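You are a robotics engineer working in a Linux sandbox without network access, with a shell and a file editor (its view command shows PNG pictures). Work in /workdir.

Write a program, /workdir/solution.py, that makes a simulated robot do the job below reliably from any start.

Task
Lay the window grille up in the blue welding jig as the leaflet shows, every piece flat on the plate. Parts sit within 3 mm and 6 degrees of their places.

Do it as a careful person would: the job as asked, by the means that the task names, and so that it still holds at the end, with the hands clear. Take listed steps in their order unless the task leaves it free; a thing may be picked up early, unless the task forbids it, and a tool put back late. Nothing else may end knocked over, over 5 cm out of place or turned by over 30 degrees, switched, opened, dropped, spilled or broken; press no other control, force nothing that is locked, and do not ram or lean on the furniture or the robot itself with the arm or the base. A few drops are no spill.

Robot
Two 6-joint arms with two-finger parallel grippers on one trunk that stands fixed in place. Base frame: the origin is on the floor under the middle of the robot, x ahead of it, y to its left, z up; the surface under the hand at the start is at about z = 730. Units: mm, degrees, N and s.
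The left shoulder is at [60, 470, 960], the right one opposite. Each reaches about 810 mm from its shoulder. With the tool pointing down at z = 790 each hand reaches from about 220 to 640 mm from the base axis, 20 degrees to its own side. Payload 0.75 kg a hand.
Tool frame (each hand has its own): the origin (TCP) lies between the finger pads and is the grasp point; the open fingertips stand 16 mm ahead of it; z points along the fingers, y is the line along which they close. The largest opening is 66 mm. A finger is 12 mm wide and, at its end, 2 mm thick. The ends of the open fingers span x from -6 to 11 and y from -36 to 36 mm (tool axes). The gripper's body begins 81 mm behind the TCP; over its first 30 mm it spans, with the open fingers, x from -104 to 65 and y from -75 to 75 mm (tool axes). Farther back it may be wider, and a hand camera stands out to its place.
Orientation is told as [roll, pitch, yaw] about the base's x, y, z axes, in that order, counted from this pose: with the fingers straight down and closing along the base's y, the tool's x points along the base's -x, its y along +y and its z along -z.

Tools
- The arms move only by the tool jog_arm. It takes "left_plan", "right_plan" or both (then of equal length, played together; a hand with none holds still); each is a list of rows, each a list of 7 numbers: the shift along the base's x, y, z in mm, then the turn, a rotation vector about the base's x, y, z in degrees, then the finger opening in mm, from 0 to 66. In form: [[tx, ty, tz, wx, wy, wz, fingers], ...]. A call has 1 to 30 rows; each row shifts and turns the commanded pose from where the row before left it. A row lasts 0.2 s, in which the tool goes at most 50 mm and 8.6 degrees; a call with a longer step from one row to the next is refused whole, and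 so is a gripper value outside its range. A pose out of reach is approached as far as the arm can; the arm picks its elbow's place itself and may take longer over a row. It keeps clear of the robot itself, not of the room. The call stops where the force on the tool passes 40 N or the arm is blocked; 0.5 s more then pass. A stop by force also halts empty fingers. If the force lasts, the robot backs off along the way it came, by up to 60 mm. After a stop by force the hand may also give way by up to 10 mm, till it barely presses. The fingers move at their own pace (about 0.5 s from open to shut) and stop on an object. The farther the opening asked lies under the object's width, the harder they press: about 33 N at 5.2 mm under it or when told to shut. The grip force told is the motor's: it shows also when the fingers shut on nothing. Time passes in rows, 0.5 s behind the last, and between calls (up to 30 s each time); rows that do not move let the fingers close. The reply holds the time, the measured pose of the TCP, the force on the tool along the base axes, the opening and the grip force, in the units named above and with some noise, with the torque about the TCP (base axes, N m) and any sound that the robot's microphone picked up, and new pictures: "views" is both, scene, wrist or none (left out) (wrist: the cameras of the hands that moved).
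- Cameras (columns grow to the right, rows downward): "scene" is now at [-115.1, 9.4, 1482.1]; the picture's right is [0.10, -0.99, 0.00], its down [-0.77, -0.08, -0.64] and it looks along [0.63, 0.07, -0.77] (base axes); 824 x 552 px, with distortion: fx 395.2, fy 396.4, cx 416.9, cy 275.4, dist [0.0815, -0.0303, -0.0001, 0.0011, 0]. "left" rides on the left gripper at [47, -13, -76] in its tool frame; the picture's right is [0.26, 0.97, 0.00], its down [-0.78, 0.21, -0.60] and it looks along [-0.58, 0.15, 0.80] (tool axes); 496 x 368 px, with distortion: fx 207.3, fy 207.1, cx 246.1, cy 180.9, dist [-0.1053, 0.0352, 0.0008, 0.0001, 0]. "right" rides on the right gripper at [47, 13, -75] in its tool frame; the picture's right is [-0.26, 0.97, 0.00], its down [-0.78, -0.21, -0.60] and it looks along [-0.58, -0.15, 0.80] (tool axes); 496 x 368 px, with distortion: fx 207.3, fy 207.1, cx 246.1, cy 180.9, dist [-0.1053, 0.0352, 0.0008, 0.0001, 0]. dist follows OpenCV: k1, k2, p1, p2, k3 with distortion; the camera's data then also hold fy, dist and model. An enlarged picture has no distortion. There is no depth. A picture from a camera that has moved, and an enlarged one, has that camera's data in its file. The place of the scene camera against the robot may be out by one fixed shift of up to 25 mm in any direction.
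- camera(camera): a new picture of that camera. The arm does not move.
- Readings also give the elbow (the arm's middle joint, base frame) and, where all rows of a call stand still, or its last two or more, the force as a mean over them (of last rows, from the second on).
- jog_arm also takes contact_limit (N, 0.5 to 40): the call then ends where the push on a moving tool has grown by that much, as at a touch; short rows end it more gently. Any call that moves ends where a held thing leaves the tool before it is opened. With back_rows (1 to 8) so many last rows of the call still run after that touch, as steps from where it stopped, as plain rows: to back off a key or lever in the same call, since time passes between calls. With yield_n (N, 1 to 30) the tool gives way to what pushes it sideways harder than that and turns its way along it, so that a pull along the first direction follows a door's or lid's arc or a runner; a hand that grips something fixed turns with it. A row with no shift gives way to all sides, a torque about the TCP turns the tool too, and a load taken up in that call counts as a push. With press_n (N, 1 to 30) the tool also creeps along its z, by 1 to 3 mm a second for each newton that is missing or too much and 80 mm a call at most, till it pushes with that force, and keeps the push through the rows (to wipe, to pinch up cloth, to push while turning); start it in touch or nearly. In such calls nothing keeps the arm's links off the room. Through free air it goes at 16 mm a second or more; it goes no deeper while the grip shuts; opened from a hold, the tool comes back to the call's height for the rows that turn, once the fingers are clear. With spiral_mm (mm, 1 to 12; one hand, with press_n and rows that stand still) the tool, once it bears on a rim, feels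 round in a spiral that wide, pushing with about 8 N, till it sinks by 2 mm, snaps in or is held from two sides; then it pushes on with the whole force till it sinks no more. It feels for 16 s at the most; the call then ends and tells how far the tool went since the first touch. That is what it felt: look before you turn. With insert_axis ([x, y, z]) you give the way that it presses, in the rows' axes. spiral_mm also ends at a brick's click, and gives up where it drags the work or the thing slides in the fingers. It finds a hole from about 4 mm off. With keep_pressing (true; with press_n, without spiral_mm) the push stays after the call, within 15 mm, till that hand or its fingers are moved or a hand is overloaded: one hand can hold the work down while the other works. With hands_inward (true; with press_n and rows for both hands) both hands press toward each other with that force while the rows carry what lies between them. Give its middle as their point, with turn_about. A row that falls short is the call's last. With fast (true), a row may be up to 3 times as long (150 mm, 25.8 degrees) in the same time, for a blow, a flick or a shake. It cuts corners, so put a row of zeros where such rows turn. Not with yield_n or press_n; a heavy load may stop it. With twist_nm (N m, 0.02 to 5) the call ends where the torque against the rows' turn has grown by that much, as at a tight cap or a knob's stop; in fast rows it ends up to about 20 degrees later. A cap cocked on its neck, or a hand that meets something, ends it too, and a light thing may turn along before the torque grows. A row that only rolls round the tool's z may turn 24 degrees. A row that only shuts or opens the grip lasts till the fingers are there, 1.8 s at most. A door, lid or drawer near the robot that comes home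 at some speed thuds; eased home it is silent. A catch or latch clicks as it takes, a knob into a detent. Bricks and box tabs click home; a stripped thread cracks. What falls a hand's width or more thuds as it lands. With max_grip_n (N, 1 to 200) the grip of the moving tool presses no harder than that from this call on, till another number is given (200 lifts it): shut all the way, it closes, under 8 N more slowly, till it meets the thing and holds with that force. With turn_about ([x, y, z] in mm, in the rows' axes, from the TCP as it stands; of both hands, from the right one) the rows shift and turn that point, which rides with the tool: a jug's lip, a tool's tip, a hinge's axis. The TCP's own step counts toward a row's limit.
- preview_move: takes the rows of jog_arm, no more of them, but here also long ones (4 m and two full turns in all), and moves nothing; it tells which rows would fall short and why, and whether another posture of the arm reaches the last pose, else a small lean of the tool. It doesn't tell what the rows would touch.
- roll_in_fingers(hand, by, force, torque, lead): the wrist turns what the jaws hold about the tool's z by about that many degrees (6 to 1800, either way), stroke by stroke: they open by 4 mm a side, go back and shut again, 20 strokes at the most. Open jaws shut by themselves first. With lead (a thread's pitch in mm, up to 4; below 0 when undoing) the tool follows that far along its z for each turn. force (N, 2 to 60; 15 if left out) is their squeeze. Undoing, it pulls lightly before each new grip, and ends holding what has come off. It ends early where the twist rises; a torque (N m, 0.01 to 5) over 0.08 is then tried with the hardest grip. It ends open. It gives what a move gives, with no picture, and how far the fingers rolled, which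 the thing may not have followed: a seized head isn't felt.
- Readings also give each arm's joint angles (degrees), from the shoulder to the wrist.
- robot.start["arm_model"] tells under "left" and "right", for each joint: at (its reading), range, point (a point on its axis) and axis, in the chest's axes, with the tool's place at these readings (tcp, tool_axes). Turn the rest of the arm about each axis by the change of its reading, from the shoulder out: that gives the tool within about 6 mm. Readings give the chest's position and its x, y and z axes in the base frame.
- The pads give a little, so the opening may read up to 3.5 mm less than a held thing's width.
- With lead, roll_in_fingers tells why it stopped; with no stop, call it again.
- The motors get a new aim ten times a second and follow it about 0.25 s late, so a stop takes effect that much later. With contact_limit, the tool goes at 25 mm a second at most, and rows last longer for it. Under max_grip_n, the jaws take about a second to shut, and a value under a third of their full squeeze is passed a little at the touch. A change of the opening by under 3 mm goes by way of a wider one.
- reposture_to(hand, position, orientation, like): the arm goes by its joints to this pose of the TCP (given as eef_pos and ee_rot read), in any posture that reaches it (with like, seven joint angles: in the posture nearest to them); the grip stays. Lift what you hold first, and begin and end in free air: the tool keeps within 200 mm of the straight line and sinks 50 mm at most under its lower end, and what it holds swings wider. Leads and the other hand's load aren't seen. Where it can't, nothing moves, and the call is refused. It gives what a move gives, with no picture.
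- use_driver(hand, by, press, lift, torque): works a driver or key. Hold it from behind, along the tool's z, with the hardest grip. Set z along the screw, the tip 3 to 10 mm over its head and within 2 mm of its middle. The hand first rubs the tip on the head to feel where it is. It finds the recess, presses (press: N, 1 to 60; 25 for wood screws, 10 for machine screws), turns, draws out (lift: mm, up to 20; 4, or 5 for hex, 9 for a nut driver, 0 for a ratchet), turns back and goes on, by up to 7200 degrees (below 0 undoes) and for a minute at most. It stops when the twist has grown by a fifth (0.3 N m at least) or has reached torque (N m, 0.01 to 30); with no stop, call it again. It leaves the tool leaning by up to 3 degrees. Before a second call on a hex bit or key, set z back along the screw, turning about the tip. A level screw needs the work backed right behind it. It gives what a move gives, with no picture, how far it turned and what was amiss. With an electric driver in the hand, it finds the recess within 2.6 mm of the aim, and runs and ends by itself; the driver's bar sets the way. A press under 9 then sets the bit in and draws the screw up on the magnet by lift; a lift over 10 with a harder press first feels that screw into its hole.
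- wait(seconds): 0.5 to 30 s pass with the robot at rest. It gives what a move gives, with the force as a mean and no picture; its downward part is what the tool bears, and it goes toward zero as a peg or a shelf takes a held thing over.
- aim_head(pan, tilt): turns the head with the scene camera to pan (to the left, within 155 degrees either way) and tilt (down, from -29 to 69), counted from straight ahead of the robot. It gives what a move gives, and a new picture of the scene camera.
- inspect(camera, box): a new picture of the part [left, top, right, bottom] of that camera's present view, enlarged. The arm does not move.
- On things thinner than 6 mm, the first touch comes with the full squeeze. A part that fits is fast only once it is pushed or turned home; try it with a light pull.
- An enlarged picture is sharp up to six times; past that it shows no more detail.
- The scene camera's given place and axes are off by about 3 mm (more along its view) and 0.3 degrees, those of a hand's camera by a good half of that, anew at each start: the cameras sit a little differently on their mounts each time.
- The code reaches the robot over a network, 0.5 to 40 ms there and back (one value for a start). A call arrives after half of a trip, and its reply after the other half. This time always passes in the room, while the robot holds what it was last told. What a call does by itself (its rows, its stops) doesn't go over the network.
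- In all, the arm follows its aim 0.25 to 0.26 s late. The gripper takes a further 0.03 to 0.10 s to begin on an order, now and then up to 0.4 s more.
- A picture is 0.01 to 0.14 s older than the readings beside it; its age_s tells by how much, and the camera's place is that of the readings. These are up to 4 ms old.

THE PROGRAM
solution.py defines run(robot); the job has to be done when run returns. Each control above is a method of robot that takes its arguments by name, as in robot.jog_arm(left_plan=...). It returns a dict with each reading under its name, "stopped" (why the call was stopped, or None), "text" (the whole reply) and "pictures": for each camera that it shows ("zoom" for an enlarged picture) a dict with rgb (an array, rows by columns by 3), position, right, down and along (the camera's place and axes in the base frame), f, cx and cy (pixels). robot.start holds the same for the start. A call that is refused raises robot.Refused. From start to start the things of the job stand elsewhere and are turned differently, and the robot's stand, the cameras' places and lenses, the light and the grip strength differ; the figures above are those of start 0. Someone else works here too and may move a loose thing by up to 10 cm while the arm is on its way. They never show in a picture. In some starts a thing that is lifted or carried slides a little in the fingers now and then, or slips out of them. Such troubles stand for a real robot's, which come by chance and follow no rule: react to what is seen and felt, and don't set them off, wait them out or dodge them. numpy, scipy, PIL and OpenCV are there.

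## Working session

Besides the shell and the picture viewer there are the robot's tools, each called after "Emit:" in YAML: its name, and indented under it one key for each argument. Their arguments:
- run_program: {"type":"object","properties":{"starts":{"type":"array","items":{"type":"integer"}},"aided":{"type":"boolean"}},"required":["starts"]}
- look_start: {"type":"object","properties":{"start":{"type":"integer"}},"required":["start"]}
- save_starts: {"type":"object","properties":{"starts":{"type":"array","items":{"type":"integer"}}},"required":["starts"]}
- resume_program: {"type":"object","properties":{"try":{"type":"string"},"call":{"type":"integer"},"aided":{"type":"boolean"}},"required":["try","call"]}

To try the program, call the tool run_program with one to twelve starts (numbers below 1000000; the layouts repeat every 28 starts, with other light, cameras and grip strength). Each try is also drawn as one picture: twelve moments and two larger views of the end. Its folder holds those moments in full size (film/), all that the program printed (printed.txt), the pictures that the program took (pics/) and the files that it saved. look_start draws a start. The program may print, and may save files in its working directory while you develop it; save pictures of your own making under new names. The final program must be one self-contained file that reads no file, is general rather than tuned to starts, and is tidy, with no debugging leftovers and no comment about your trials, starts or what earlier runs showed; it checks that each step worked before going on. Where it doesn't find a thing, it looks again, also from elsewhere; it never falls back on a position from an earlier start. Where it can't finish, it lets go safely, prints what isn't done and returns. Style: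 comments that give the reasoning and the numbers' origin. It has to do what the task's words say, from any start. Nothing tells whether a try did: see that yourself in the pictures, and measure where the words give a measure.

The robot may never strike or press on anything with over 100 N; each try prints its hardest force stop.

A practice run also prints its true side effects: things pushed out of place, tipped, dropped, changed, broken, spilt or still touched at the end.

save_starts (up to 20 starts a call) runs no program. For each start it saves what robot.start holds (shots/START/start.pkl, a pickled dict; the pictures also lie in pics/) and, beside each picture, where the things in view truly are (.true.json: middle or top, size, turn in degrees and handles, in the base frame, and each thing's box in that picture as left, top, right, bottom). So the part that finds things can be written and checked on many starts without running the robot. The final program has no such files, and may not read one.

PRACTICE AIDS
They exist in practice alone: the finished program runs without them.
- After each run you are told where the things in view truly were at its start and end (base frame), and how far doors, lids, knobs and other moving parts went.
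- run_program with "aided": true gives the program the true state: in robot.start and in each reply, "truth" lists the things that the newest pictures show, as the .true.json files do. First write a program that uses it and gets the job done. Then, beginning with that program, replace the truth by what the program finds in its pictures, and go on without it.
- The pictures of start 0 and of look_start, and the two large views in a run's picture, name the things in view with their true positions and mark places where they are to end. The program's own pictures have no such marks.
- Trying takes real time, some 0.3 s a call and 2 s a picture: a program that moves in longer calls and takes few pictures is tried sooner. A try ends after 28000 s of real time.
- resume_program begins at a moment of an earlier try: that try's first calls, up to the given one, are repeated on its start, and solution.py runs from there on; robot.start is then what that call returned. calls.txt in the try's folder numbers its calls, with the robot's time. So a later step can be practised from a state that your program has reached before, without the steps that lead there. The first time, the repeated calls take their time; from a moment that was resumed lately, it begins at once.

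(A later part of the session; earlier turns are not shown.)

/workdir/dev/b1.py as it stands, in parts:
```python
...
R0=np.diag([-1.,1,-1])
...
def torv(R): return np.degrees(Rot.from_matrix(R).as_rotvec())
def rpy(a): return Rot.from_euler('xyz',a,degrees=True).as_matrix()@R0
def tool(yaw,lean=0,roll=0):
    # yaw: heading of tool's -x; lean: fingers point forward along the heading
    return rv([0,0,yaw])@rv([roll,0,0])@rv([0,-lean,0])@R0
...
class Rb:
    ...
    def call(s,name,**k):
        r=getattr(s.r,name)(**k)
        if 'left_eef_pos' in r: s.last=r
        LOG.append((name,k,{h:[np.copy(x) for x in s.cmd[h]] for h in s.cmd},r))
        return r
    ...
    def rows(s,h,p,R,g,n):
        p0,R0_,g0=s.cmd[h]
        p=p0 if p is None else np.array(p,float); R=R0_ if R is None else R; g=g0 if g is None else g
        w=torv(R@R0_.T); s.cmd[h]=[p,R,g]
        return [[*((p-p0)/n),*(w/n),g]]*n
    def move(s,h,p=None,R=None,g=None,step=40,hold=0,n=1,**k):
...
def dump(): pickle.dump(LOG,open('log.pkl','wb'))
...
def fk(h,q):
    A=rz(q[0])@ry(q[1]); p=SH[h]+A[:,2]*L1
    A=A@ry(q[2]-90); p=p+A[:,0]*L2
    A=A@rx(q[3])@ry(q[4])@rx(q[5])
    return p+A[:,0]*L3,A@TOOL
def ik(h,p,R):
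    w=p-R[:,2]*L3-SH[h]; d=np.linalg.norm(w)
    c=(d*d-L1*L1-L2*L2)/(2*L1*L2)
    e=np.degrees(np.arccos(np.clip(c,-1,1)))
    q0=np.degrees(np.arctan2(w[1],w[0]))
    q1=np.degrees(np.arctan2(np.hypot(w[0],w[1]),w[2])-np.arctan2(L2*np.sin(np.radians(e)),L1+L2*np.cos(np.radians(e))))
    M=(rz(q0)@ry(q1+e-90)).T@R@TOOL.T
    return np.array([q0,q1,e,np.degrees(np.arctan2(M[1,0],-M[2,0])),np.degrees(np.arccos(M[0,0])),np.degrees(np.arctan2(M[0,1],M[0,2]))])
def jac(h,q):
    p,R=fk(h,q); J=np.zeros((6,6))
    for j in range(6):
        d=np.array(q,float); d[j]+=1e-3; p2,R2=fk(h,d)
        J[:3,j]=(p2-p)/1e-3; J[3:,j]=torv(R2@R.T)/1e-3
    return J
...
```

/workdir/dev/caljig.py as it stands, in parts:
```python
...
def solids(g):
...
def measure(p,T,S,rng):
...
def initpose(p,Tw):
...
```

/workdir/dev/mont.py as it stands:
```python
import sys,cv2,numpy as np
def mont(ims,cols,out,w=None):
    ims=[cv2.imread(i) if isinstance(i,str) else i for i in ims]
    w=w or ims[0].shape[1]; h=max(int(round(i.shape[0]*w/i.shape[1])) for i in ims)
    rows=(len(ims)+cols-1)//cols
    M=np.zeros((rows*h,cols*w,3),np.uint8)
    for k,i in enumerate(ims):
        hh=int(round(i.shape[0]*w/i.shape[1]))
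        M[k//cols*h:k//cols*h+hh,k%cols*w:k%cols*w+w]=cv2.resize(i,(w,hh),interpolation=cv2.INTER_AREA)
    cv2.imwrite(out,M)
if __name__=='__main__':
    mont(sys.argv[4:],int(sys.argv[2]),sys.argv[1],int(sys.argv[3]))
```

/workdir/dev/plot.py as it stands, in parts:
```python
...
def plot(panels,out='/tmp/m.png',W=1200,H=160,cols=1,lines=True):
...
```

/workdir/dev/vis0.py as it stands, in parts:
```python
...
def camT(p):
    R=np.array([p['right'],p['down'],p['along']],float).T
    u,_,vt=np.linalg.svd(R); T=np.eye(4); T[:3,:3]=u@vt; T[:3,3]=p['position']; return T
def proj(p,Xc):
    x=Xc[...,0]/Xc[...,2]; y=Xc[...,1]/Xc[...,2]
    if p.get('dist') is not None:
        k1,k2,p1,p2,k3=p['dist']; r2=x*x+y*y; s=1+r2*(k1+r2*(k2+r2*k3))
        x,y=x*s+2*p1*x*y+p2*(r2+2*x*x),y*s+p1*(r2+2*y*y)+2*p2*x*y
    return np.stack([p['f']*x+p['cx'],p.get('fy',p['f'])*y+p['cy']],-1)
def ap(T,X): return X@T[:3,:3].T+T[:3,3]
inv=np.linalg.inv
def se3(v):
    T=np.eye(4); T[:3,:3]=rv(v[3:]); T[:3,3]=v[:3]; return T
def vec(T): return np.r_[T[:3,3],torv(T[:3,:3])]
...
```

Emit:
run_program:
  starts: [2]

```text
start 2: the program ran to its end; ended at 155 s after 187 calls; force stops 0; side effects: none; picture: runs/008_start2/film.png
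truly, at the start (base frame, mm): welding jig middle [578.0, 10.0, 754.0], turned -90.0 degrees; long mitred tube middle [673.0, 307.0, 752.0], turned -90.0 degrees; long mitred tube middle [330.0, 243.0, 747.0], turned 73.0 degrees; short mitred tube middle [568.0, 307.0, 752.0], turned -90.0 degrees; short mitred tube middle [425.0, 280.0, 752.0], turned -92.0 degrees; square-cut tube middle [729.0, 253.0, 752.0], turned 101.0 degrees; square-cut tube middle [476.0, 319.0, 752.0], turned 85.0 degrees; round hoop middle [378.0, -225.0, 752.0], turned 136.0 degrees; round hoop middle [607.0, -455.0, 740.0], turned -161.0 degrees; round hoop middle [526.0, -296.0, 752.0], turned -103.0 degrees; round hoop middle [721.0, -300.0, 752.0], turned -71.0 degrees; brass square middle [464.0, -364.0, 752.0], turned 109.0 degrees; brass square middle [591.0, -364.0, 752.0], turned -170.0 degrees; brass oval middle [323.0, 33.0, 740.0], turned 79.0 degrees; brass oval middle [623.0, -226.0, 752.0], turned 46.0 degrees; white job board middle [563.0, 10.0, 736.0], turned -90.0 degrees
truly, at the end (base frame, mm): welding jig middle [578.0, 10.0, 754.0], turned -90.0 degrees; long mitred tube middle [673.0, 307.0, 752.0], turned -90.0 degrees; long mitred tube middle [330.0, 243.0, 747.0], turned 73.0 degrees; short mitred tube middle [568.0, 307.0, 752.0], turned -90.0 degrees; short mitred tube middle [425.0, 280.0, 752.0], turned -92.0 degrees; square-cut tube middle [729.0, 253.0, 752.0], turned 101.0 degrees; square-cut tube middle [476.0, 319.0, 752.0], turned 85.0 degrees; round hoop middle [378.0, -225.0, 752.0], turned 136.0 degrees; round hoop middle [607.0, -455.0, 740.0], turned -161.0 degrees; round hoop middle [526.0, -296.0, 752.0], turned -103.0 degrees; round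 hoop middle [721.0, -300.0, 752.0], turned -71.0 degrees; brass square middle [464.0, -364.0, 752.0], turned 109.0 degrees; brass square middle [591.0, -364.0, 752.0], turned -170.0 degrees; brass oval middle [323.0, 33.0, 740.0], turned 79.0 degrees; brass oval middle [623.0, -226.0, 752.0], turned 46.0 degrees; white job board middle [563.0, 10.0, 736.0], turned -90.0 degrees
```

```bash
cd /workdir/dev; cat > an5.py <<'EOF'
from b1 import *
from plot import plot
import sys
L=pickle.load(open(f'/workdir/runs/{sys.argv[1]}/log.pkl','rb'))
P=[]
for h in('left','right'):
    p=np.array([r[h+'_eef_pos'] for n,k,c,r in L[2:]]); o=np.array([r[h+'_ee_rot'] for n,k,c,r in L[2:]])
    Q=np.array([ik(h,a,rpy(b)) for a,b in zip(p,o)]); C=np.array([ik(h,*c[h][:2]) for n,k,c,r in L[2:]])
    pe=p-np.array([c[h][0] for n,k,c,r in L[2:]]); oe=np.array([torv(rpy(r[h+'_ee_rot'])@c[h][1].T) for n,k,c,r in L[2:]])
    P+=[list(pe.T),list(oe.T),list((Q-C).T[:3]),list((Q-C).T[3:])]
plot(P,W=1500,H=140)
EOF
python3 an5.py 008_start2
```

```text
(no output)
```

View /tmp/m.png

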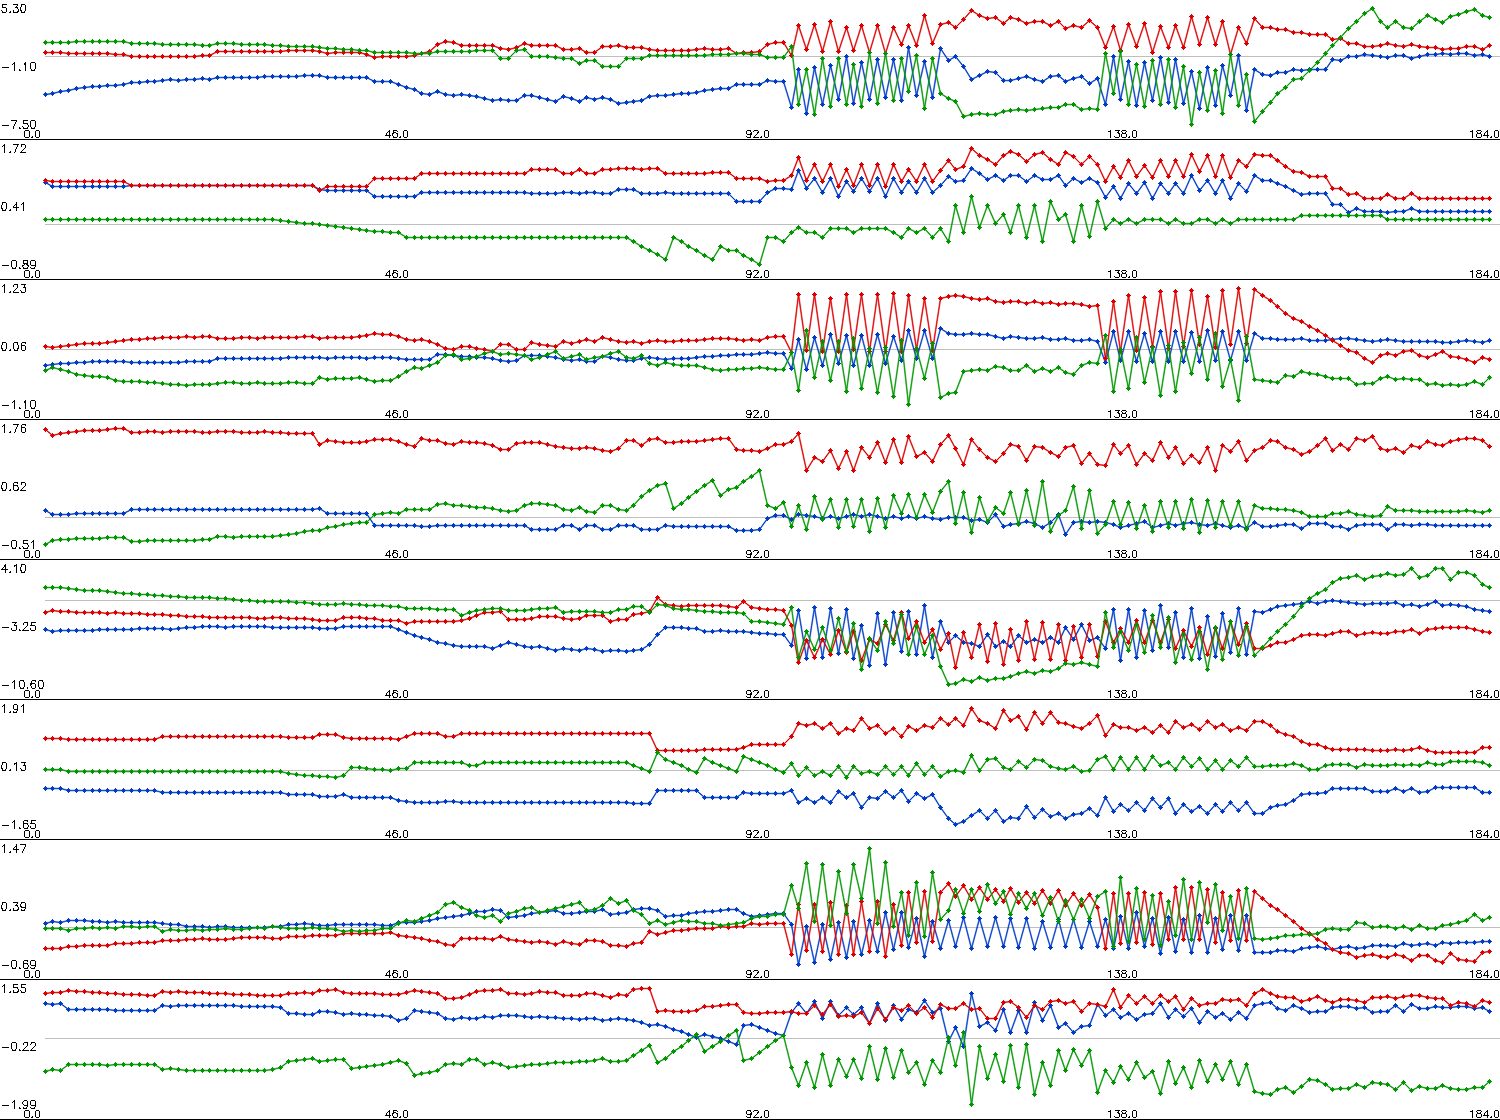

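```bash
cd /workdir/dev
python3 mont.py /tmp/m.png 5 330 $(for i in $(seq 0 27); do echo ../shots/$i/pics/000_scene.png; done)
```

```text
(no output)
```

View /tmp/m.png

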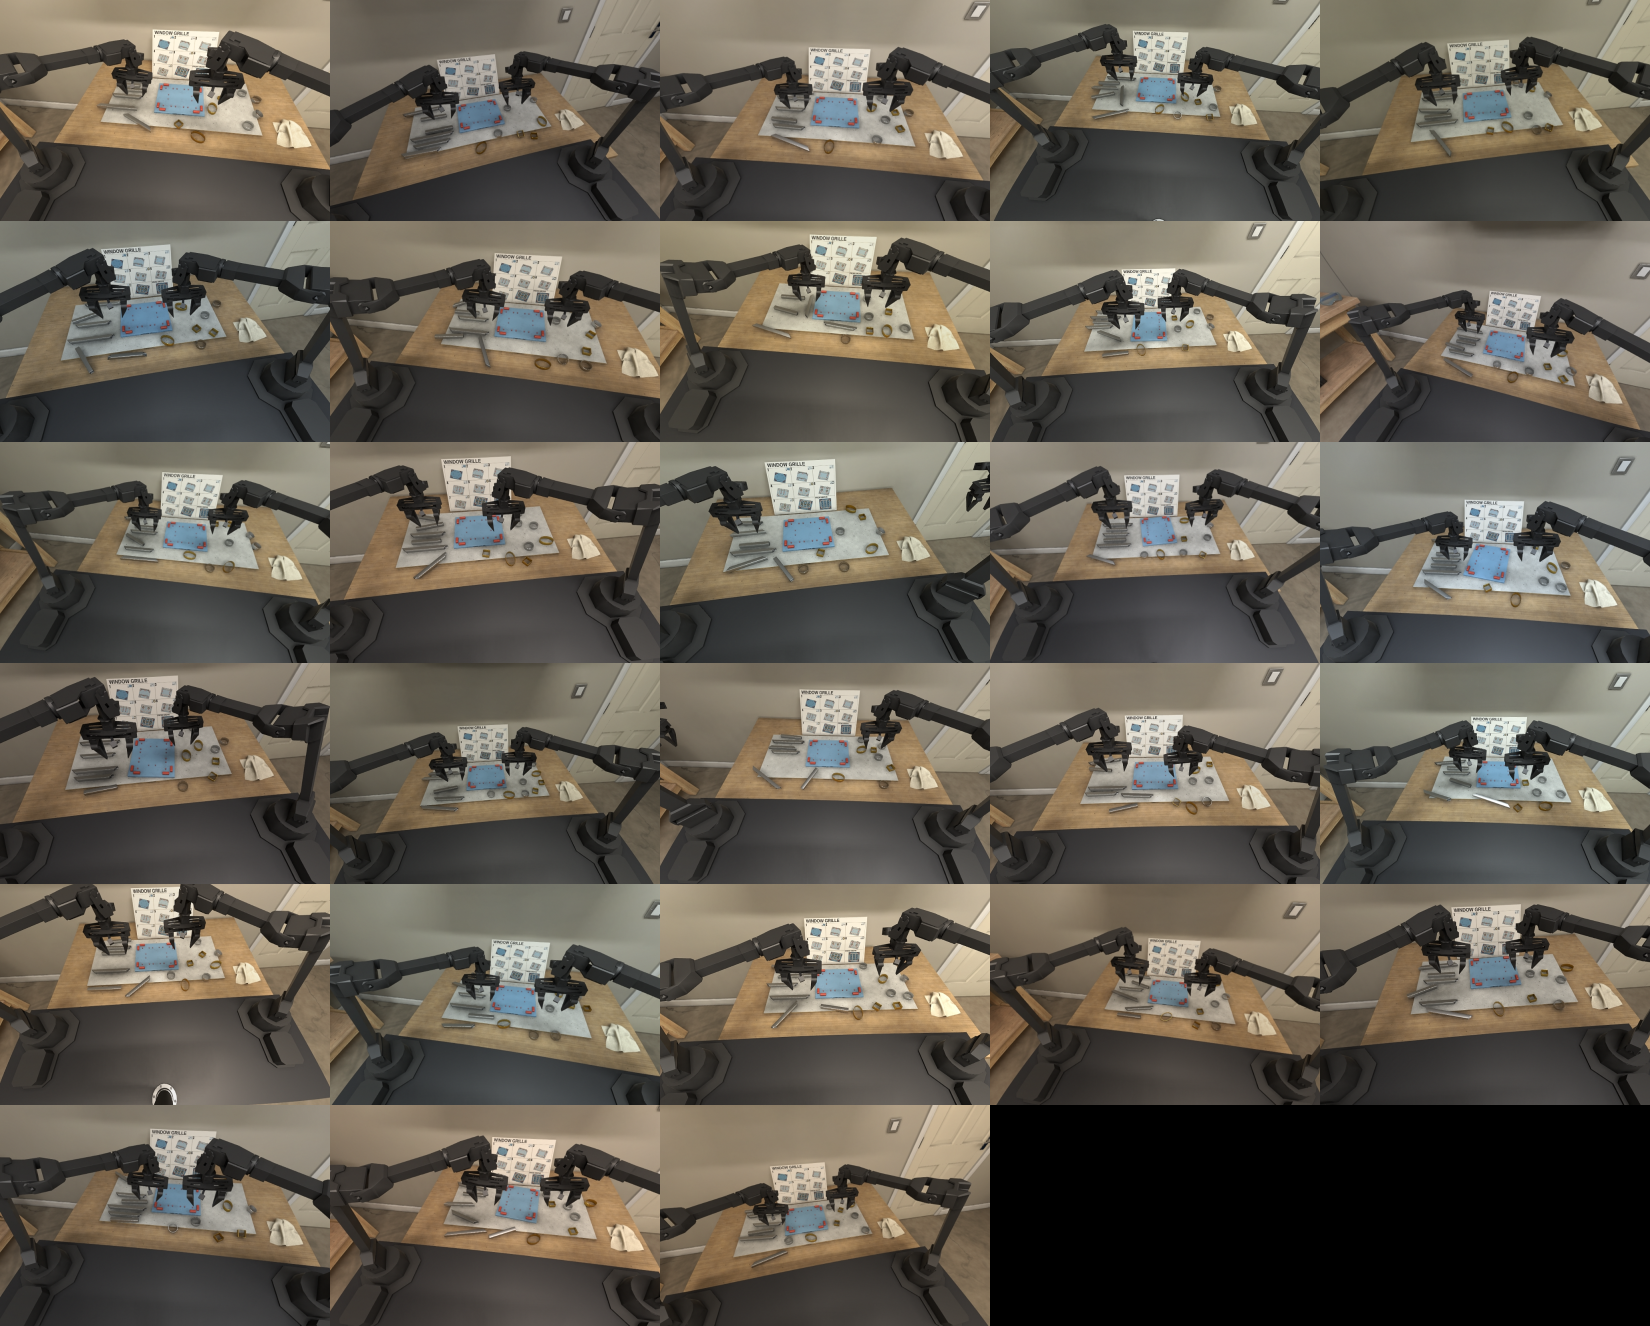

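```bash
cd /workdir/dev && cat > e5.py <<'EOF'
def pproj(p,X):
    d=np.asarray(X,float)-p['position']; z=d@p['along']
    x,y=d@p['right']/z,d@p['down']/z
    k1,k2,p1,p2,k3=p['dist']; r2=np.minimum(x*x+y*y,2.5); s=1+r2*(k1+r2*k2)
    return np.c_[p['cx']+p['f']*x*s,p['cy']+p['fy']*y*s]
def okq(q): return q[2]>25 and q[1]<77 and abs(q[3])<80 and 15<q[4]<118 and abs(q[5])<150
def run(robot):
    b=Rb(robot); rs=np.random.RandomState(int(abs(robot.start['left_eef_pos'][0])*10))
    for h in b.cmd: b.cmd[h][1]=R0.copy()
    def park():
        pl={h+'_plan':b.rows(h,[300,s*520,1050],R0,66,20) for h,s in(('left',1),('right',-1))}
        b.call('jog_arm',views='none',**pl)
    park()
    p=b.call('aim_head',pan=0,tilt=50)['pictures']['scene']
    u=pproj(p,[[x,y,740] for x in(230,830) for y in(-630,590)]); lo,hi=u.min(0),u.max(0)
    w=(hi[0]-lo[0])/2.8; hh=w*552/824
    for j in range(2):
        for i in range(3):
            x0=lo[0]+(hi[0]-lo[0]-w)*i/2; y0=lo[1]+(hi[1]-lo[1]-hh)*j
            b.call('inspect',camera='scene',box=[int(x0),int(y0),int(x0+w),int(y0+hh)])
    if NCAL:
      for h,s in(('left',1),('right',-1)):
        n=0
        while n<NCAL:
            P=np.array([rs.uniform(300,600),s*rs.uniform(0,420),rs.uniform(840,960)])
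            yaw=np.degrees(np.arctan2(-P[1],620-P[0]))+rs.uniform(-35,35)
            R=tool(yaw,rs.uniform(-25,25),rs.uniform(-15,15))
            if not okq(ik(h,P,R)) or np.linalg.norm(P[:2]-[578,0])>330 or abs(yaw)>125: continue
            ax=R@np.array([-.58,.15*s,.8]); cam=P+R@np.array([47,-13*s,-76]); d=np.array([578,0,754])-cam
            if d@ax/np.linalg.norm(d)<.88: continue
            n+=1
            b.move(h,P,R,hold=1)
            b.call('inspect',camera=h,box=[70,0,426,264])
        park()
    dump()
EOF
(cat b1.py e5.py; echo "NCAL=16") > ../solution.py
```

```text
(no output)
```

Emit:
run_program:
  starts: [0,2,5,8]

```text
start 0: the program ran to its end; ended at 80 s after 74 calls; force stops 0; side effects: none; picture: runs/009_start0/film.png
truly, at the start (base frame, mm): welding jig middle [578.0, 10.0, 754.0], turned -90.0 degrees; long mitred tube middle [713.0, 346.0, 752.0], turned -98.0 degrees; long mitred tube middle [469.0, 375.0, 752.0], turned 89.0 degrees; short mitred tube middle [562.0, 340.0, 752.0], turned -91.0 degrees; short mitred tube middle [374.0, 232.0, 752.0], turned 61.0 degrees; square-cut tube middle [620.0, 307.0, 752.0], turned -90.0 degrees; square-cut tube middle [663.0, 359.0, 752.0], turned -89.0 degrees; round hoop middle [410.0, -357.0, 752.0], turned -23.0 degrees; round hoop middle [657.0, -373.0, 752.0], turned 86.0 degrees; round hoop middle [496.0, -428.0, 749.0], turned -14.0 degrees; round hoop middle [619.0, -453.0, 740.0], turned -22.0 degrees; brass square middle [381.0, 8.0, 752.0], turned -133.0 degrees; brass square middle [597.0, -243.0, 752.0], turned 115.0 degrees; brass oval middle [320.0, -95.0, 740.0], turned -29.0 degrees; brass oval middle [512.0, -181.0, 752.0], turned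 86.0 degrees; white job board middle [563.0, 10.0, 736.0], turned -90.0 degrees
truly, at the end (base frame, mm): welding jig middle [578.0, 10.0, 754.0], turned -90.0 degrees; long mitred tube middle [713.0, 346.0, 752.0], turned -98.0 degrees; long mitred tube middle [469.0, 375.0, 752.0], turned 89.0 degrees; short mitred tube middle [562.0, 340.0, 752.0], turned -91.0 degrees; short mitred tube middle [374.0, 232.0, 752.0], turned 61.0 degrees; square-cut tube middle [620.0, 307.0, 752.0], turned -90.0 degrees; square-cut tube middle [663.0, 359.0, 752.0], turned -89.0 degrees; round hoop middle [410.0, -357.0, 752.0], turned -23.0 degrees; round hoop middle [657.0, -373.0, 752.0], turned 86.0 degrees; round hoop middle [496.0, -428.0, 749.0], turned -14.0 degrees; round hoop middle [619.0, -453.0, 740.0], turned -22.0 degrees; brass square middle [381.0, 8.0, 752.0], turned -133.0 degrees; brass square middle [597.0, -243.0, 752.0], turned 115.0 degrees; brass oval middle [320.0, -95.0, 740.0], turned -29.0 degrees; brass oval middle [512.0, -181.0, 752.0], turned 86.0 degrees; cloth middle [402.0, -561.0, 741.0], its own corners [[429.0, -601.0, 731.0], [463.0, -502.0, 731.0], [326.0, -480.0, 731.0], [337.0, -621.0, 733.0]], 54% lying open

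start 2: the program ran to its end; ended at 79 s after 74 calls; force stops 0; side effects: none; picture: runs/009_start2/film.png
truly, at the start (base frame, mm): welding jig middle [578.0, 10.0, 754.0], turned -90.0 degrees; long mitred tube middle [673.0, 307.0, 752.0], turned -90.0 degrees; long mitred tube middle [330.0, 243.0, 747.0], turned 73.0 degrees; short mitred tube middle [568.0, 307.0, 752.0], turned -90.0 degrees; short mitred tube middle [425.0, 280.0, 752.0], turned -92.0 degrees; square-cut tube middle [729.0, 253.0, 752.0], turned 101.0 degrees; square-cut tube middle [476.0, 319.0, 752.0], turned 85.0 degrees; round hoop middle [378.0, -225.0, 752.0], turned 136.0 degrees; round hoop middle [607.0, -455.0, 740.0], turned -161.0 degrees; round hoop middle [526.0, -296.0, 752.0], turned -103.0 degrees; round hoop middle [721.0, -300.0, 752.0], turned -71.0 degrees; brass square middle [464.0, -364.0, 752.0], turned 109.0 degrees; brass square middle [591.0, -364.0, 752.0], turned -170.0 degrees; brass oval middle [323.0, 33.0, 740.0], turned 79.0 degrees; brass oval middle [623.0, -226.0, 752.0], turned 46.0 degrees; white job board middle [563.0, 10.0, 736.0], turned -90.0 degrees
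truly, at the end (base frame, mm): welding jig middle [578.0, 10.0, 754.0], turned -90.0 degrees; long mitred tube middle [673.0, 307.0, 752.0], turned -90.0 degrees; long mitred tube middle [330.0, 243.0, 747.0], turned 73.0 degrees; short mitred tube middle [568.0, 307.0, 752.0], turned -90.0 degrees; short mitred tube middle [425.0, 280.0, 752.0], turned -92.0 degrees; square-cut tube middle [729.0, 253.0, 752.0], turned 101.0 degrees; square-cut tube middle [476.0, 319.0, 752.0], turned 85.0 degrees; round hoop middle [378.0, -225.0, 752.0], turned 136.0 degrees; round hoop middle [607.0, -455.0, 740.0], turned -161.0 degrees; round hoop middle [526.0, -296.0, 752.0], turned -103.0 degrees; round hoop middle [721.0, -300.0, 752.0], turned -71.0 degrees; brass square middle [464.0, -364.0, 752.0], turned 109.0 degrees; brass square middle [591.0, -364.0, 752.0], turned -170.0 degrees; brass oval middle [323.0, 33.0, 740.0], turned 79.0 degrees; brass oval middle [623.0, -226.0, 752.0], turned 46.0 degrees; cloth middle [402.0, -561.0, 741.0], its own corners [[429.0, -601.0, 731.0], [463.0, -502.0, 731.0], [326.0, -480.0, 731.0], [337.0, -621.0, 733.0]], 54% lying open

start 5: the program ran to its end; ended at 76 s after 74 calls; force stops 0; side effects: none; picture: runs/009_start5/film.png
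truly, at the start (base frame, mm): welding jig middle [578.0, 10.0, 754.0], turned -90.0 degrees; long mitred tube middle [734.0, 261.0, 752.0], turned -93.0 degrees; long mitred tube middle [463.0, 307.0, 752.0], turned -90.0 degrees; short mitred tube middle [568.0, 307.0, 752.0], turned -90.0 degrees; short mitred tube middle [335.0, 123.0, 740.0], turned 86.0 degrees; square-cut tube middle [631.0, 352.0, 752.0], turned -70.0 degrees; square-cut tube middle [342.0, 325.0, 749.0], turned 30.0 degrees; round hoop middle [627.0, -462.0, 740.0], turned -85.0 degrees; round hoop middle [337.0, -268.0, 740.0], turned 8.0 degrees; round hoop middle [748.0, -309.0, 752.0], turned -37.0 degrees; round hoop middle [531.0, -350.0, 752.0], turned 42.0 degrees; brass square middle [437.0, -271.0, 752.0], turned 118.0 degrees; brass square middle [394.0, -355.0, 752.0], turned -144.0 degrees; brass oval middle [629.0, -223.0, 752.0], turned -27.0 degrees; brass oval middle [384.0, -94.0, 752.0], turned 141.0 degrees; white job board middle [563.0, 10.0, 736.0], turned -90.0 degrees
truly, at the end (base frame, mm): welding jig middle [578.0, 10.0, 754.0], turned -90.0 degrees; long mitred tube middle [734.0, 261.0, 752.0], turned -93.0 degrees; long mitred tube middle [463.0, 307.0, 752.0], turned -90.0 degrees; short mitred tube middle [568.0, 307.0, 752.0], turned -90.0 degrees; short mitred tube middle [335.0, 123.0, 740.0], turned 86.0 degrees; square-cut tube middle [631.0, 352.0, 752.0], turned -70.0 degrees; square-cut tube middle [342.0, 325.0, 749.0], turned 30.0 degrees; round hoop middle [627.0, -462.0, 740.0], turned -85.0 degrees; round hoop middle [337.0, -268.0, 740.0], turned 8.0 degrees; round hoop middle [748.0, -309.0, 752.0], turned -37.0 degrees; round hoop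 middle [531.0, -350.0, 752.0], turned 42.0 degrees; brass square middle [437.0, -271.0, 752.0], turned 118.0 degrees; brass square middle [394.0, -355.0, 752.0], turned -144.0 degrees; brass oval middle [629.0, -223.0, 752.0], turned -27.0 degrees; brass oval middle [384.0, -94.0, 752.0], turned 141.0 degrees; cloth middle [402.0, -561.0, 741.0], its own corners [[429.0, -601.0, 731.0], [463.0, -502.0, 731.0], [326.0, -480.0, 731.0], [337.0, -621.0, 733.0]], 54% lying open

start 8: the program ran to its end; ended at 79 s after 74 calls; force stops 0; side effects: none; picture: runs/009_start8/film.png
truly, at the start (base frame, mm): welding jig middle [563.0, 24.0, 754.0], turned -2.0 degrees; long mitred tube middle [658.0, 364.0, 752.0], turned -92.0 degrees; long mitred tube middle [720.0, 340.0, 752.0], turned -96.0 degrees; short mitred tube middle [560.0, 390.0, 752.0], turned -90.0 degrees; short mitred tube middle [476.0, 300.0, 752.0], turned 63.0 degrees; square-cut tube middle [610.0, 367.0, 752.0], turned 86.0 degrees; square-cut tube middle [331.0, 240.0, 740.0], turned 94.0 degrees; round hoop middle [524.0, -429.0, 749.0], turned 129.0 degrees; round hoop middle [633.0, -463.0, 740.0], turned -37.0 degrees; round hoop middle [694.0, -371.0, 752.0], turned -167.0 degrees; round hoop middle [512.0, -185.0, 752.0], turned -24.0 degrees; brass square middle [627.0, -176.0, 752.0], turned 5.0 degrees; brass square middle [351.0, -208.0, 748.0], turned 83.0 degrees; brass oval middle [349.0, 80.0, 749.0], turned -70.0 degrees; brass oval middle [554.0, -283.0, 752.0], turned 49.0 degrees; white job board middle [563.0, 10.0, 736.0], turned -90.0 degrees
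truly, at the end (base frame, mm): welding jig middle [563.0, 24.0, 754.0], turned -2.0 degrees; long mitred tube middle [658.0, 364.0, 752.0], turned -92.0 degrees; long mitred tube middle [720.0, 340.0, 752.0], turned -96.0 degrees; short mitred tube middle [560.0, 390.0, 752.0], turned -90.0 degrees; short mitred tube middle [476.0, 300.0, 752.0], turned 63.0 degrees; square-cut tube middle [610.0, 367.0, 752.0], turned 86.0 degrees; square-cut tube middle [331.0, 240.0, 740.0], turned 94.0 degrees; round hoop middle [524.0, -429.0, 749.0], turned 129.0 degrees; round hoop middle [633.0, -463.0, 740.0], turned -37.0 degrees; round hoop middle [694.0, -371.0, 752.0], turned -167.0 degrees; round hoop middle [512.0, -185.0, 752.0], turned -24.0 degrees; brass square middle [627.0, -176.0, 752.0], turned 5.0 degrees; brass square middle [351.0, -208.0, 748.0], turned 83.0 degrees; brass oval middle [349.0, 80.0, 749.0], turned -70.0 degrees; brass oval middle [554.0, -283.0, 752.0], turned 49.0 degrees; cloth middle [402.0, -561.0, 741.0], its own corners [[429.0, -601.0, 731.0], [463.0, -502.0, 731.0], [326.0, -480.0, 731.0], [337.0, -621.0, 733.0]], 54% lying open
```

```bash
cd /workdir/dev; cat > calarm.py <<'EOF'
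from caljig import *
from b1 import *
import caljig,sys,io,contextlib
G=dict(p1=23.6,p2=49.52,p3=96.75,py=76.4,qx=73.1,qy=18.57,pr=2.22,ph=8.15,qr=1.75,qh=7.06,ax=98.2,ay=107.05,bx=127.39,by=77.92,bl=35.59,bw=13.4,bh=11.7,bc=2.7,t=11.6)
S=solids(G); V=np.vstack(S)
def refine(p,T):
    for rng in(6,4,3):
        m=measure(p,T,S,rng)
        if len(m)<60: return T,None,9
        X=V[m[:,0].astype(int)]*(1-m[:,2:3])+V[m[:,1].astype(int)]*m[:,2:3]
        f=lambda x:((proj(p,ap(se3(x)@T,X))-m[:,3:5])*m[:,5:7]).sum(1)
        s=least_squares(f,np.zeros(6),loss='soft_l1',f_scale=.3); T=se3(s.x)@T
    return T,len(m),np.median(abs(s.fun))
def truth(s):
    T={}
    for c in ['scene','left','right']:
        for t in json.load(open(f'../shots/{s}/pics/000_{c}.true.json'))['things']:
            if 'size' in t: T[(t['name'],tuple(t['centre']))]=t
    return list(T.values())
if __name__=='__main__':
  out={}
  for s in(0,2,5,8):
    j=[t for t in truth(s) if 'jig' in t['name']][0]; Tw=se3([*j['centre'],0,0,j['yaw']])
    L=pickle.load(open(f'../runs/009_start{s}/log.pkl','rb')); E={'left':np.eye(4),'right':np.eye(4)}
    for i,(n,k,c,r) in enumerate(L):
        if n=='inspect' and k['camera']!='scene':
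            h=k['camera'];p=r['pictures']['zoom']; rr=L[i-1][3]
            with contextlib.redirect_stdout(io.StringIO()): T=initpose(p,Tw)
            T,nm,med=refine(p,T)
            Tc=Tw@inv(T); T0=camT(p)
            q=ik(h,np.array(rr[h+'_eef_pos']),rpy(rr[h+'_ee_rot']))
            if s==0: print(s,h,nm,round(med,2),np.round(Tc[:3,3]-T0[:3,3],1),np.round(torv(Tc[:3,:3]@T0[:3,:3].T),2))
            if nm and med<.35 and nm>150:
                qprev=ik(h,np.array(L[i-3][3][h+'_eef_pos']),rpy(L[i-3][3][h+'_ee_rot'])) if 'left_eef_pos' in L[i-3][3] else q
                out.setdefault((s,h),[]).append((q,T0,Tc,np.sign(q-qprev),rr))
  pickle.dump(out,open('calarm.pkl','wb')); print({k:len(v) for k,v in out.items()})
EOF
time python3 calarm.py
```

```text
0 left 98 0.18 [ 0.2  0.2 -0.1] [ 2.85 -1.03 -2.45]
0 left None 9 [-1.6  0.6 -0.7] [ 2.82 -1.07 -2.79]
0 left None 9 [-0.6 -0.8  0.8] [ 3.15 -0.81 -2.21]
0 left 82 0.13 [-1.1  1.7 -3.1] [ 2.15 -1.5  -2.48]
0 left 73 0.17 [-0.7 -1.7 -2.7] [ 2.97 -1.65 -2.02]
0 left None 9 [-0.1 -3.7 -1.8] [ 3.   -1.15 -1.51]
0 left None 9 [-0.4 -4.9  1.6] [ 3.75 -0.83 -1.39]
0 left 94 0.19 [-0.2 -1.3 -1.8] [ 2.72 -1.63 -1.71]
0 left 102 0.13 [-0.8 -0.9 -2.2] [ 2.93 -1.25 -1.89]
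0 left 81 0.24 [ 0.8 -0.1 -2.8] [ 2.38 -1.65 -2.23]
0 left 102 0.15 [-0.5 -1.2 -1.7] [ 3.11 -1.37 -2.36]
0 left 60 0.15 [-1.2 -0.6 -0.6] [ 2.63 -1.03 -1.8 ]
0 left 86 0.15 [ 0.2  2.  -1.8] [ 2.07 -1.42 -2.84]
0 left None 9 [-1.6  0.1  1.7] [ 3.14 -0.73 -2.45]
0 left 110 0.18 [-1.4  1.  -0.4] [ 2.94 -0.61 -2.93]
0 left 66 0.26 [-1.2 -0.8 -0. ] [ 3.4  -0.83 -2.25]
0 right 140 0.11 [-8.8  6.5  0.5] [-2.73 -4.24  0.08]
0 right 143 0.18 [-10.2  10.5  -3.1] [-0.52 -4.8   0.73]
0 right 188 0.19 [-7.  10.5  0.4] [ 0.   -4.2   2.55]
0 right 187 0.14 [-9.3  9.7 -5.8] [ 0.7  -4.63  1.52]
0 right 102 0.22 [-7.   7.9  0.1] [-1.71 -4.3   1.05]
0 right 223 0.09 [-8.   9.2  0.8] [-1.56 -4.45  0.82]
0 right 145 0.12 [-7.2  8.7  3.1] [-1.66 -4.5   1.7 ]
0 right 134 0.15 [-8.7 10.   2.1] [ 0.98 -3.65  2.74]
0 right None 9 [-11.1  -9.9  34.5] [-4.87 -3.3   0.63]
0 right 174 0.12 [-10.  11.  -4.] [ 0.5  -4.59  1.5 ]
0 right 188 0.13 [-10.6  11.9   1. ] [ 1.29 -3.75  2.97]
0 right 308 0.09 [-9.9 10.3 -3.3] [ 0.01 -4.57  0.92]
0 right 125 0.14 [-9.6  9.9 -3.1] [-0.31 -4.61  1.14]
0 right 87 0.16 [-6.3  5.1 -1.8] [-2.24 -4.03  1.31]
0 right 223 0.09 [-7.7  8.  -2. ] [-1.56 -4.38  0.93]
0 right 167 0.18 [-7.4  9.5 -0.6] [-1.08 -4.53  1.15]
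{(0, 'right'): 8, (2, 'left'): 14, (2, 'right'): 13, (5, 'left'): 2, (5, 'right'): 11, (8, 'left'): 16, (8, 'right'): 10}
real	0m54.831s
user	0m54.676s
sys	0m0.328s
```

```bash
cd /workdir/dev; sed -i 's/nm>150/nm>55/; s/if s==0: print/if s==-1: print/' calarm.py; python3 calarm.py; cat > calarm2.py <<'EOF'
from vis0 import *
from b1 import *
np.set_printoptions(suppress=True,precision=2,linewidth=200,floatmode='fixed',sign=' ')
D=pickle.load(open('calarm.pkl','rb'))
def FK(h,q):
    p,R=fk(h,q);T=np.eye(4);T[:3,:3]=R;T[:3,3]=p;return T
def grav(h,q):
    # lever arms (m) of wrist and hand weight about each joint
    J=jac(h,q); p,R=fk(h,q); c=p-R[:,2]*130; w=p-R[:,2]*200
    Jc=J[:3]+np.cross(J[3:].T*np.pi/180,c-p).T
    return -Jc[2]*57.3/1000
for mode in(0,1,2,3):
  print('mode',mode)
  for (s,h),v in D.items():
    M=[inv(FK(h,q))@T0 for q,T0,Tc,sg,rr in v]; M0=M[0]@se3(np.mean([vec(inv(M[0])@m) for m in M],0))
    def res(x):
        r=[]
        for q,T0,Tc,sg,rr in v:
            dq=x[:6]+x[15:21]*grav(h,q)*(mode&1)+x[21:27]*sg*(mode>>1)
            T=FK(h,q+dq)@inv(FK(h,q))@T0@se3(x[6:12])
            c=np.array([578,0,0]); W=se3([*c,0,0,0])@se3([x[12],x[13],0,0,0,x[14]])@se3([*-c,0,0,0])
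            r.append(vec(inv(W@Tc)@T)*[1,1,1,3,3,3])
        return np.r_[np.ravel(r),x[:6]/6,x[6:9]/3,x[9:12]/.3,x[12:15]/(1 if s==8 else .3),x[15:]/20]
    sol=least_squares(res,np.zeros(27),loss='soft_l1',f_scale=.5); x=sol.x
    r=sol.fun[:6*len(v)].reshape(-1,6)/[1,1,1,3,3,3]
    print(s,h[0],len(v),'rms',np.median(abs(r),0)*1.48,'dq',x[:6],'mnt',x[6:9] if mode==0 else '','flex' if mode&1 else '',x[16:20] if mode&1 else '',x[21:] if mode>>1 else '')
    if mode==0 and s==2: print(vec(M0),np.std([vec(inv(M0)@m) for m in M],0))
EOF
python3 calarm2.py
```

```text
{(0, 'left'): 10, (0, 'right'): 15, (2, 'left'): 15, (2, 'right'): 16, (5, 'left'): 10, (5, 'right'): 14, (8, 'left'): 16, (8, 'right'): 16}
mode 0
0 l 10 rms [ 1.21  0.81  0.71  0.07  0.16  0.12] dq [-0.66  0.29 -0.02  2.65  0.48  0.93] mnt [-1.71  1.01  0.05]   
0 r 15 rms [ 2.09  1.51  0.51  0.08  0.10  0.17] dq [ 1.76 -0.89  1.57 -3.49 -3.92  0.58] mnt [ 2.22 -1.33 -2.00]   
2 l 15 rms [ 0.71  0.91  0.69  0.22  0.09  0.12] dq [ 0.49 -0.16  0.53 -1.20 -1.24 -3.26] mnt [ 1.56 -1.79 -3.37]   
[ 47.94 -13.26 -76.06 -31.10 -24.02  72.34] [ 0.75  0.43  0.25  0.07  0.04  0.04]
2 r 16 rms [ 0.46  0.60  1.11  0.10  0.17  0.05] dq [ 0.79  0.50 -0.32 -2.70  0.33  0.12] mnt [-2.66  1.61  0.95]   
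[ 47.02  12.80 -75.41 -25.59 -33.28 100.75] [ 0.22  0.25  0.17  0.04  0.07  0.05]
5 l 10 rms [ 1.24  2.04  1.39  0.17  0.07  0.15] dq [-0.16  0.93 -1.32  2.41  2.04  1.03] mnt [-0.14 -1.01 -1.43]   
5 r 14 rms [ 0.86  2.40  1.06  0.26  0.16  0.13] dq [ 0.23 -0.36  0.55 -0.32 -1.60  0.19] mnt [-0.03 -2.04 -0.40]   
8 l 16 rms [ 1.14  0.75  0.64  0.11  0.15  0.09] dq [ 0.03  0.07  0.05  0.85  0.16  2.04] mnt [ 0.51  0.22 -0.09]   
8 r 16 rms [ 1.26  0.73  0.57  0.22  0.22  0.10] dq [-0.62 -0.28  0.27  1.46 -0.38  1.13] mnt [ 0.90 -1.07 -0.80]   
mode 1
0 l 10 rms [ 0.97  0.68  0.62  0.09  0.17  0.16] dq [-0.69 -0.26  1.77  2.69  0.60  0.95] mnt  flex [ 1.01 -6.51  1.98  4.88] 
0 r 15 rms [ 2.44  1.25  0.82  0.13  0.09  0.13] dq [ 1.79 -1.58 -0.16 -3.48 -3.80  0.63] mnt  flex [ 1.10  6.08  8.84 -5.08] 
2 l 15 rms [ 0.66  0.88  0.72  0.25  0.11  0.11] dq [ 0.48 -1.08  1.49 -1.21 -1.18 -3.31] mnt  flex [ 1.62 -3.33 -0.18  5.52] 
2 r 16 rms [ 0.41  0.46  0.73  0.11  0.16  0.04] dq [ 0.79 -0.39  1.42 -2.67  0.39  0.03] mnt  flex [ 1.66 -6.21 -1.09  4.15] 
5 l 10 rms [ 0.99  1.78  1.15  0.27  0.14  0.15] dq [-0.11 -0.44 -0.96  2.40  2.00  1.02] mnt  flex [ 2.64 -1.21 -5.21 -1.48] 
5 r 14 rms [ 1.06  1.30  1.04  0.30  0.28  0.13] dq [ 0.23 -1.64  2.72 -0.36 -1.35  0.20] mnt  flex [ 2.49 -8.55  8.27 19.14] 
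8 l 16 rms [ 1.11  0.74  0.60  0.11  0.16  0.10] dq [ 0.03  0.08  0.40  0.86  0.18  2.04] mnt  flex [ 0.01 -1.33  1.54  1.61] 
8 r 16 rms [ 1.26  0.65  0.56  0.20  0.18  0.10] dq [-0.60 -0.51 -1.01  1.46 -0.38  1.10] mnt  flex [ 0.39  4.47  1.19 -4.57] 
mode 2
0 l 10 rms [ 1.05  0.73  0.87  0.05  0.12  0.12] dq [-0.65  0.40 -0.27  2.76  0.55  0.97] mnt    [-0.05 -0.01  0.08  0.00  0.04 -0.12]
0 r 15 rms [ 2.42  0.88  0.45  0.20  0.18  0.16] dq [ 1.76 -0.86  1.58 -3.48 -3.99  0.63] mnt    [-0.01 -0.02 -0.13  0.00  0.01  0.08]
2 l 15 rms [ 0.35  0.60  0.51  0.17  0.17  0.09] dq [ 0.48 -0.35  0.61 -1.18 -1.03 -3.28] mnt    [ 0.10 -0.00 -0.12  0.04 -0.25  0.06]
2 r 16 rms [ 0.32  0.72  1.13  0.11  0.14  0.05] dq [ 0.80  0.51 -0.35 -2.69  0.37  0.11] mnt    [-0.00  0.03  0.05 -0.01  0.01 -0.03]
5 l 10 rms [ 0.90  0.96  1.28  0.22  0.09  0.07] dq [-0.18  1.02 -1.50  2.44  2.16  0.91] mnt    [-0.05  0.06  0.21 -0.03  0.14 -0.16]
5 r 14 rms [ 1.02  2.32  1.08  0.28  0.18  0.13] dq [ 0.18 -0.49  0.77 -0.28 -1.68  0.14] mnt    [ 0.04  0.00 -0.06 -0.01  0.03 -0.00]
8 l 16 rms [ 1.18  0.67  0.60  0.16  0.15  0.12] dq [ 0.02  0.06  0.02  0.89  0.19  1.96] mnt    [ 0.02 -0.02 -0.01 -0.01 -0.10  0.04]
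8 r 16 rms [ 1.35  0.72  0.67  0.16  0.20  0.09] dq [-0.62 -0.26  0.25  1.46 -0.40  1.18] mnt    [-0.00 -0.03 -0.04 -0.01  0.01 -0.09]
mode 3
0 l 10 rms [ 0.89  0.58  0.56  0.06  0.15  0.16] dq [-0.70 -0.33  1.70  2.76  0.62  0.99] mnt  flex [ 1.34 -6.92  6.92  5.76] [-0.05 -0.05  0.03  0.07  0.06 -0.13]
0 r 15 rms [ 2.18  1.07  0.48  0.14  0.15  0.12] dq [ 1.80 -1.79  0.88 -3.46 -3.83  0.66] mnt  flex [ 1.61  2.48 11.50 -4.76] [-0.00 -0.07 -0.12  0.08 -0.01  0.06]
2 l 15 rms [ 0.34  0.69  0.54  0.20  0.19  0.09] dq [ 0.47 -1.53  1.36 -1.19 -0.91 -3.30] mnt  flex [ 2.14 -2.57  0.64  1.54] [ 0.10 -0.02 -0.11  0.03 -0.30  0.06]
2 r 16 rms [ 0.42  0.61  0.58  0.09  0.17  0.07] dq [ 0.79 -0.60  1.57 -2.66  0.40 -0.01] mnt  flex [ 2.06 -6.77 -2.18  4.74] [-0.01 -0.02  0.01 -0.03  0.05 -0.05]
5 l 10 rms [ 0.88  0.81  0.85  0.23  0.11  0.04] dq [-0.15 -0.01 -1.46  2.46  2.18  0.92] mnt  flex [ 1.97 -0.02 -4.74 -4.63] [-0.05  0.02  0.17 -0.05  0.04 -0.15]
5 r 14 rms [ 1.13  1.19  0.92  0.17  0.28  0.13] dq [ 0.18 -1.74  5.51 -0.31 -1.36  0.13] mnt  flex [  2.79 -18.32  10.21  21.31] [ 0.02 -0.07 -0.18  0.05  0.08 -0.03]
8 l 16 rms [ 1.18  0.64  0.47  0.17  0.15  0.12] dq [ 0.01 -0.18  0.17  0.89  0.19  1.95] mnt  flex [ 0.46 -0.51  0.10  0.40] [ 0.02 -0.04 -0.01 -0.01 -0.10  0.03]
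8 r 16 rms [ 1.37  0.58  0.48  0.16  0.21  0.10] dq [-0.61 -0.62 -1.21  1.48 -0.36  1.13] mnt  flex [ 0.61  5.03  4.21 -5.36] [-0.00 -0.04 -0.04  0.02 -0.03 -0.09]
```

```bash
cd /workdir/dev
cat > st.py <<'EOF'
from vis0 import *
def stitch(ps):
    f=np.mean([p['f'] for p in ps]); H,W=ps[0]['rgb'].shape[:2]
    lo=np.min([[-p['cx']/p['f'],-p['cy']/p['f']] for p in ps],0)*f; hi=np.max([[(W-p['cx'])/p['f'],(H-p['cy'])/p['f']] for p in ps],0)*f
    size=tuple((hi-lo).astype(int)); acc=0;ws=0
    for p in ps:
        h,w=p['rgb'].shape[:2]; k=f/p['f']; M=np.array([[k,0,-lo[0]-k*p['cx']],[0,k,-lo[1]-k*p['cy']]])
        wt=np.minimum.outer(np.minimum(np.arange(h)+1,h-np.arange(h)),np.minimum(np.arange(w)+1,w-np.arange(w))).astype(np.float32)
        wt=cv2.warpAffine(wt,M,size)[...,None]
        acc=acc+wt*cv2.warpAffine(p['rgb'],M,size,flags=cv2.INTER_CUBIC,borderMode=cv2.BORDER_REPLICATE); ws=ws+wt
    return dict(ps[0],rgb=(acc/np.maximum(ws,1e-6)).astype(np.uint8),f=f,cx=-lo[0],cy=-lo[1])
if __name__=='__main__':
    for s in(0,2,5,8):
        L=pickle.load(open(f'../runs/009_start{s}/log.pkl','rb'))
        ps=[r['pictures']['zoom'] for n,k,c,r in L if n=='inspect' and k['camera']=='scene']
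        P=stitch(ps); print([p['f'] for p in ps],P['rgb'].shape); cv2.imwrite(f'/tmp/st{s}.png',P['rgb'][:,:,::-1])
EOF
python3 st.py
```

```text
[1450.7, 1447.0, 1454.5, 1443.2, 1440.2, 1447.7] (715, 2274, 3)
[1432.2, 1429.1, 1436.0, 1434.5, 1431.4, 1439.1] (710, 2261, 3)
[1442.8, 1439.1, 1446.5, 1435.5, 1431.8, 1439.1] (711, 2265, 3)
[1444.0, 1439.4, 1447.7, 1445.8, 1441.5, 1449.6] (709, 2269, 3)
```

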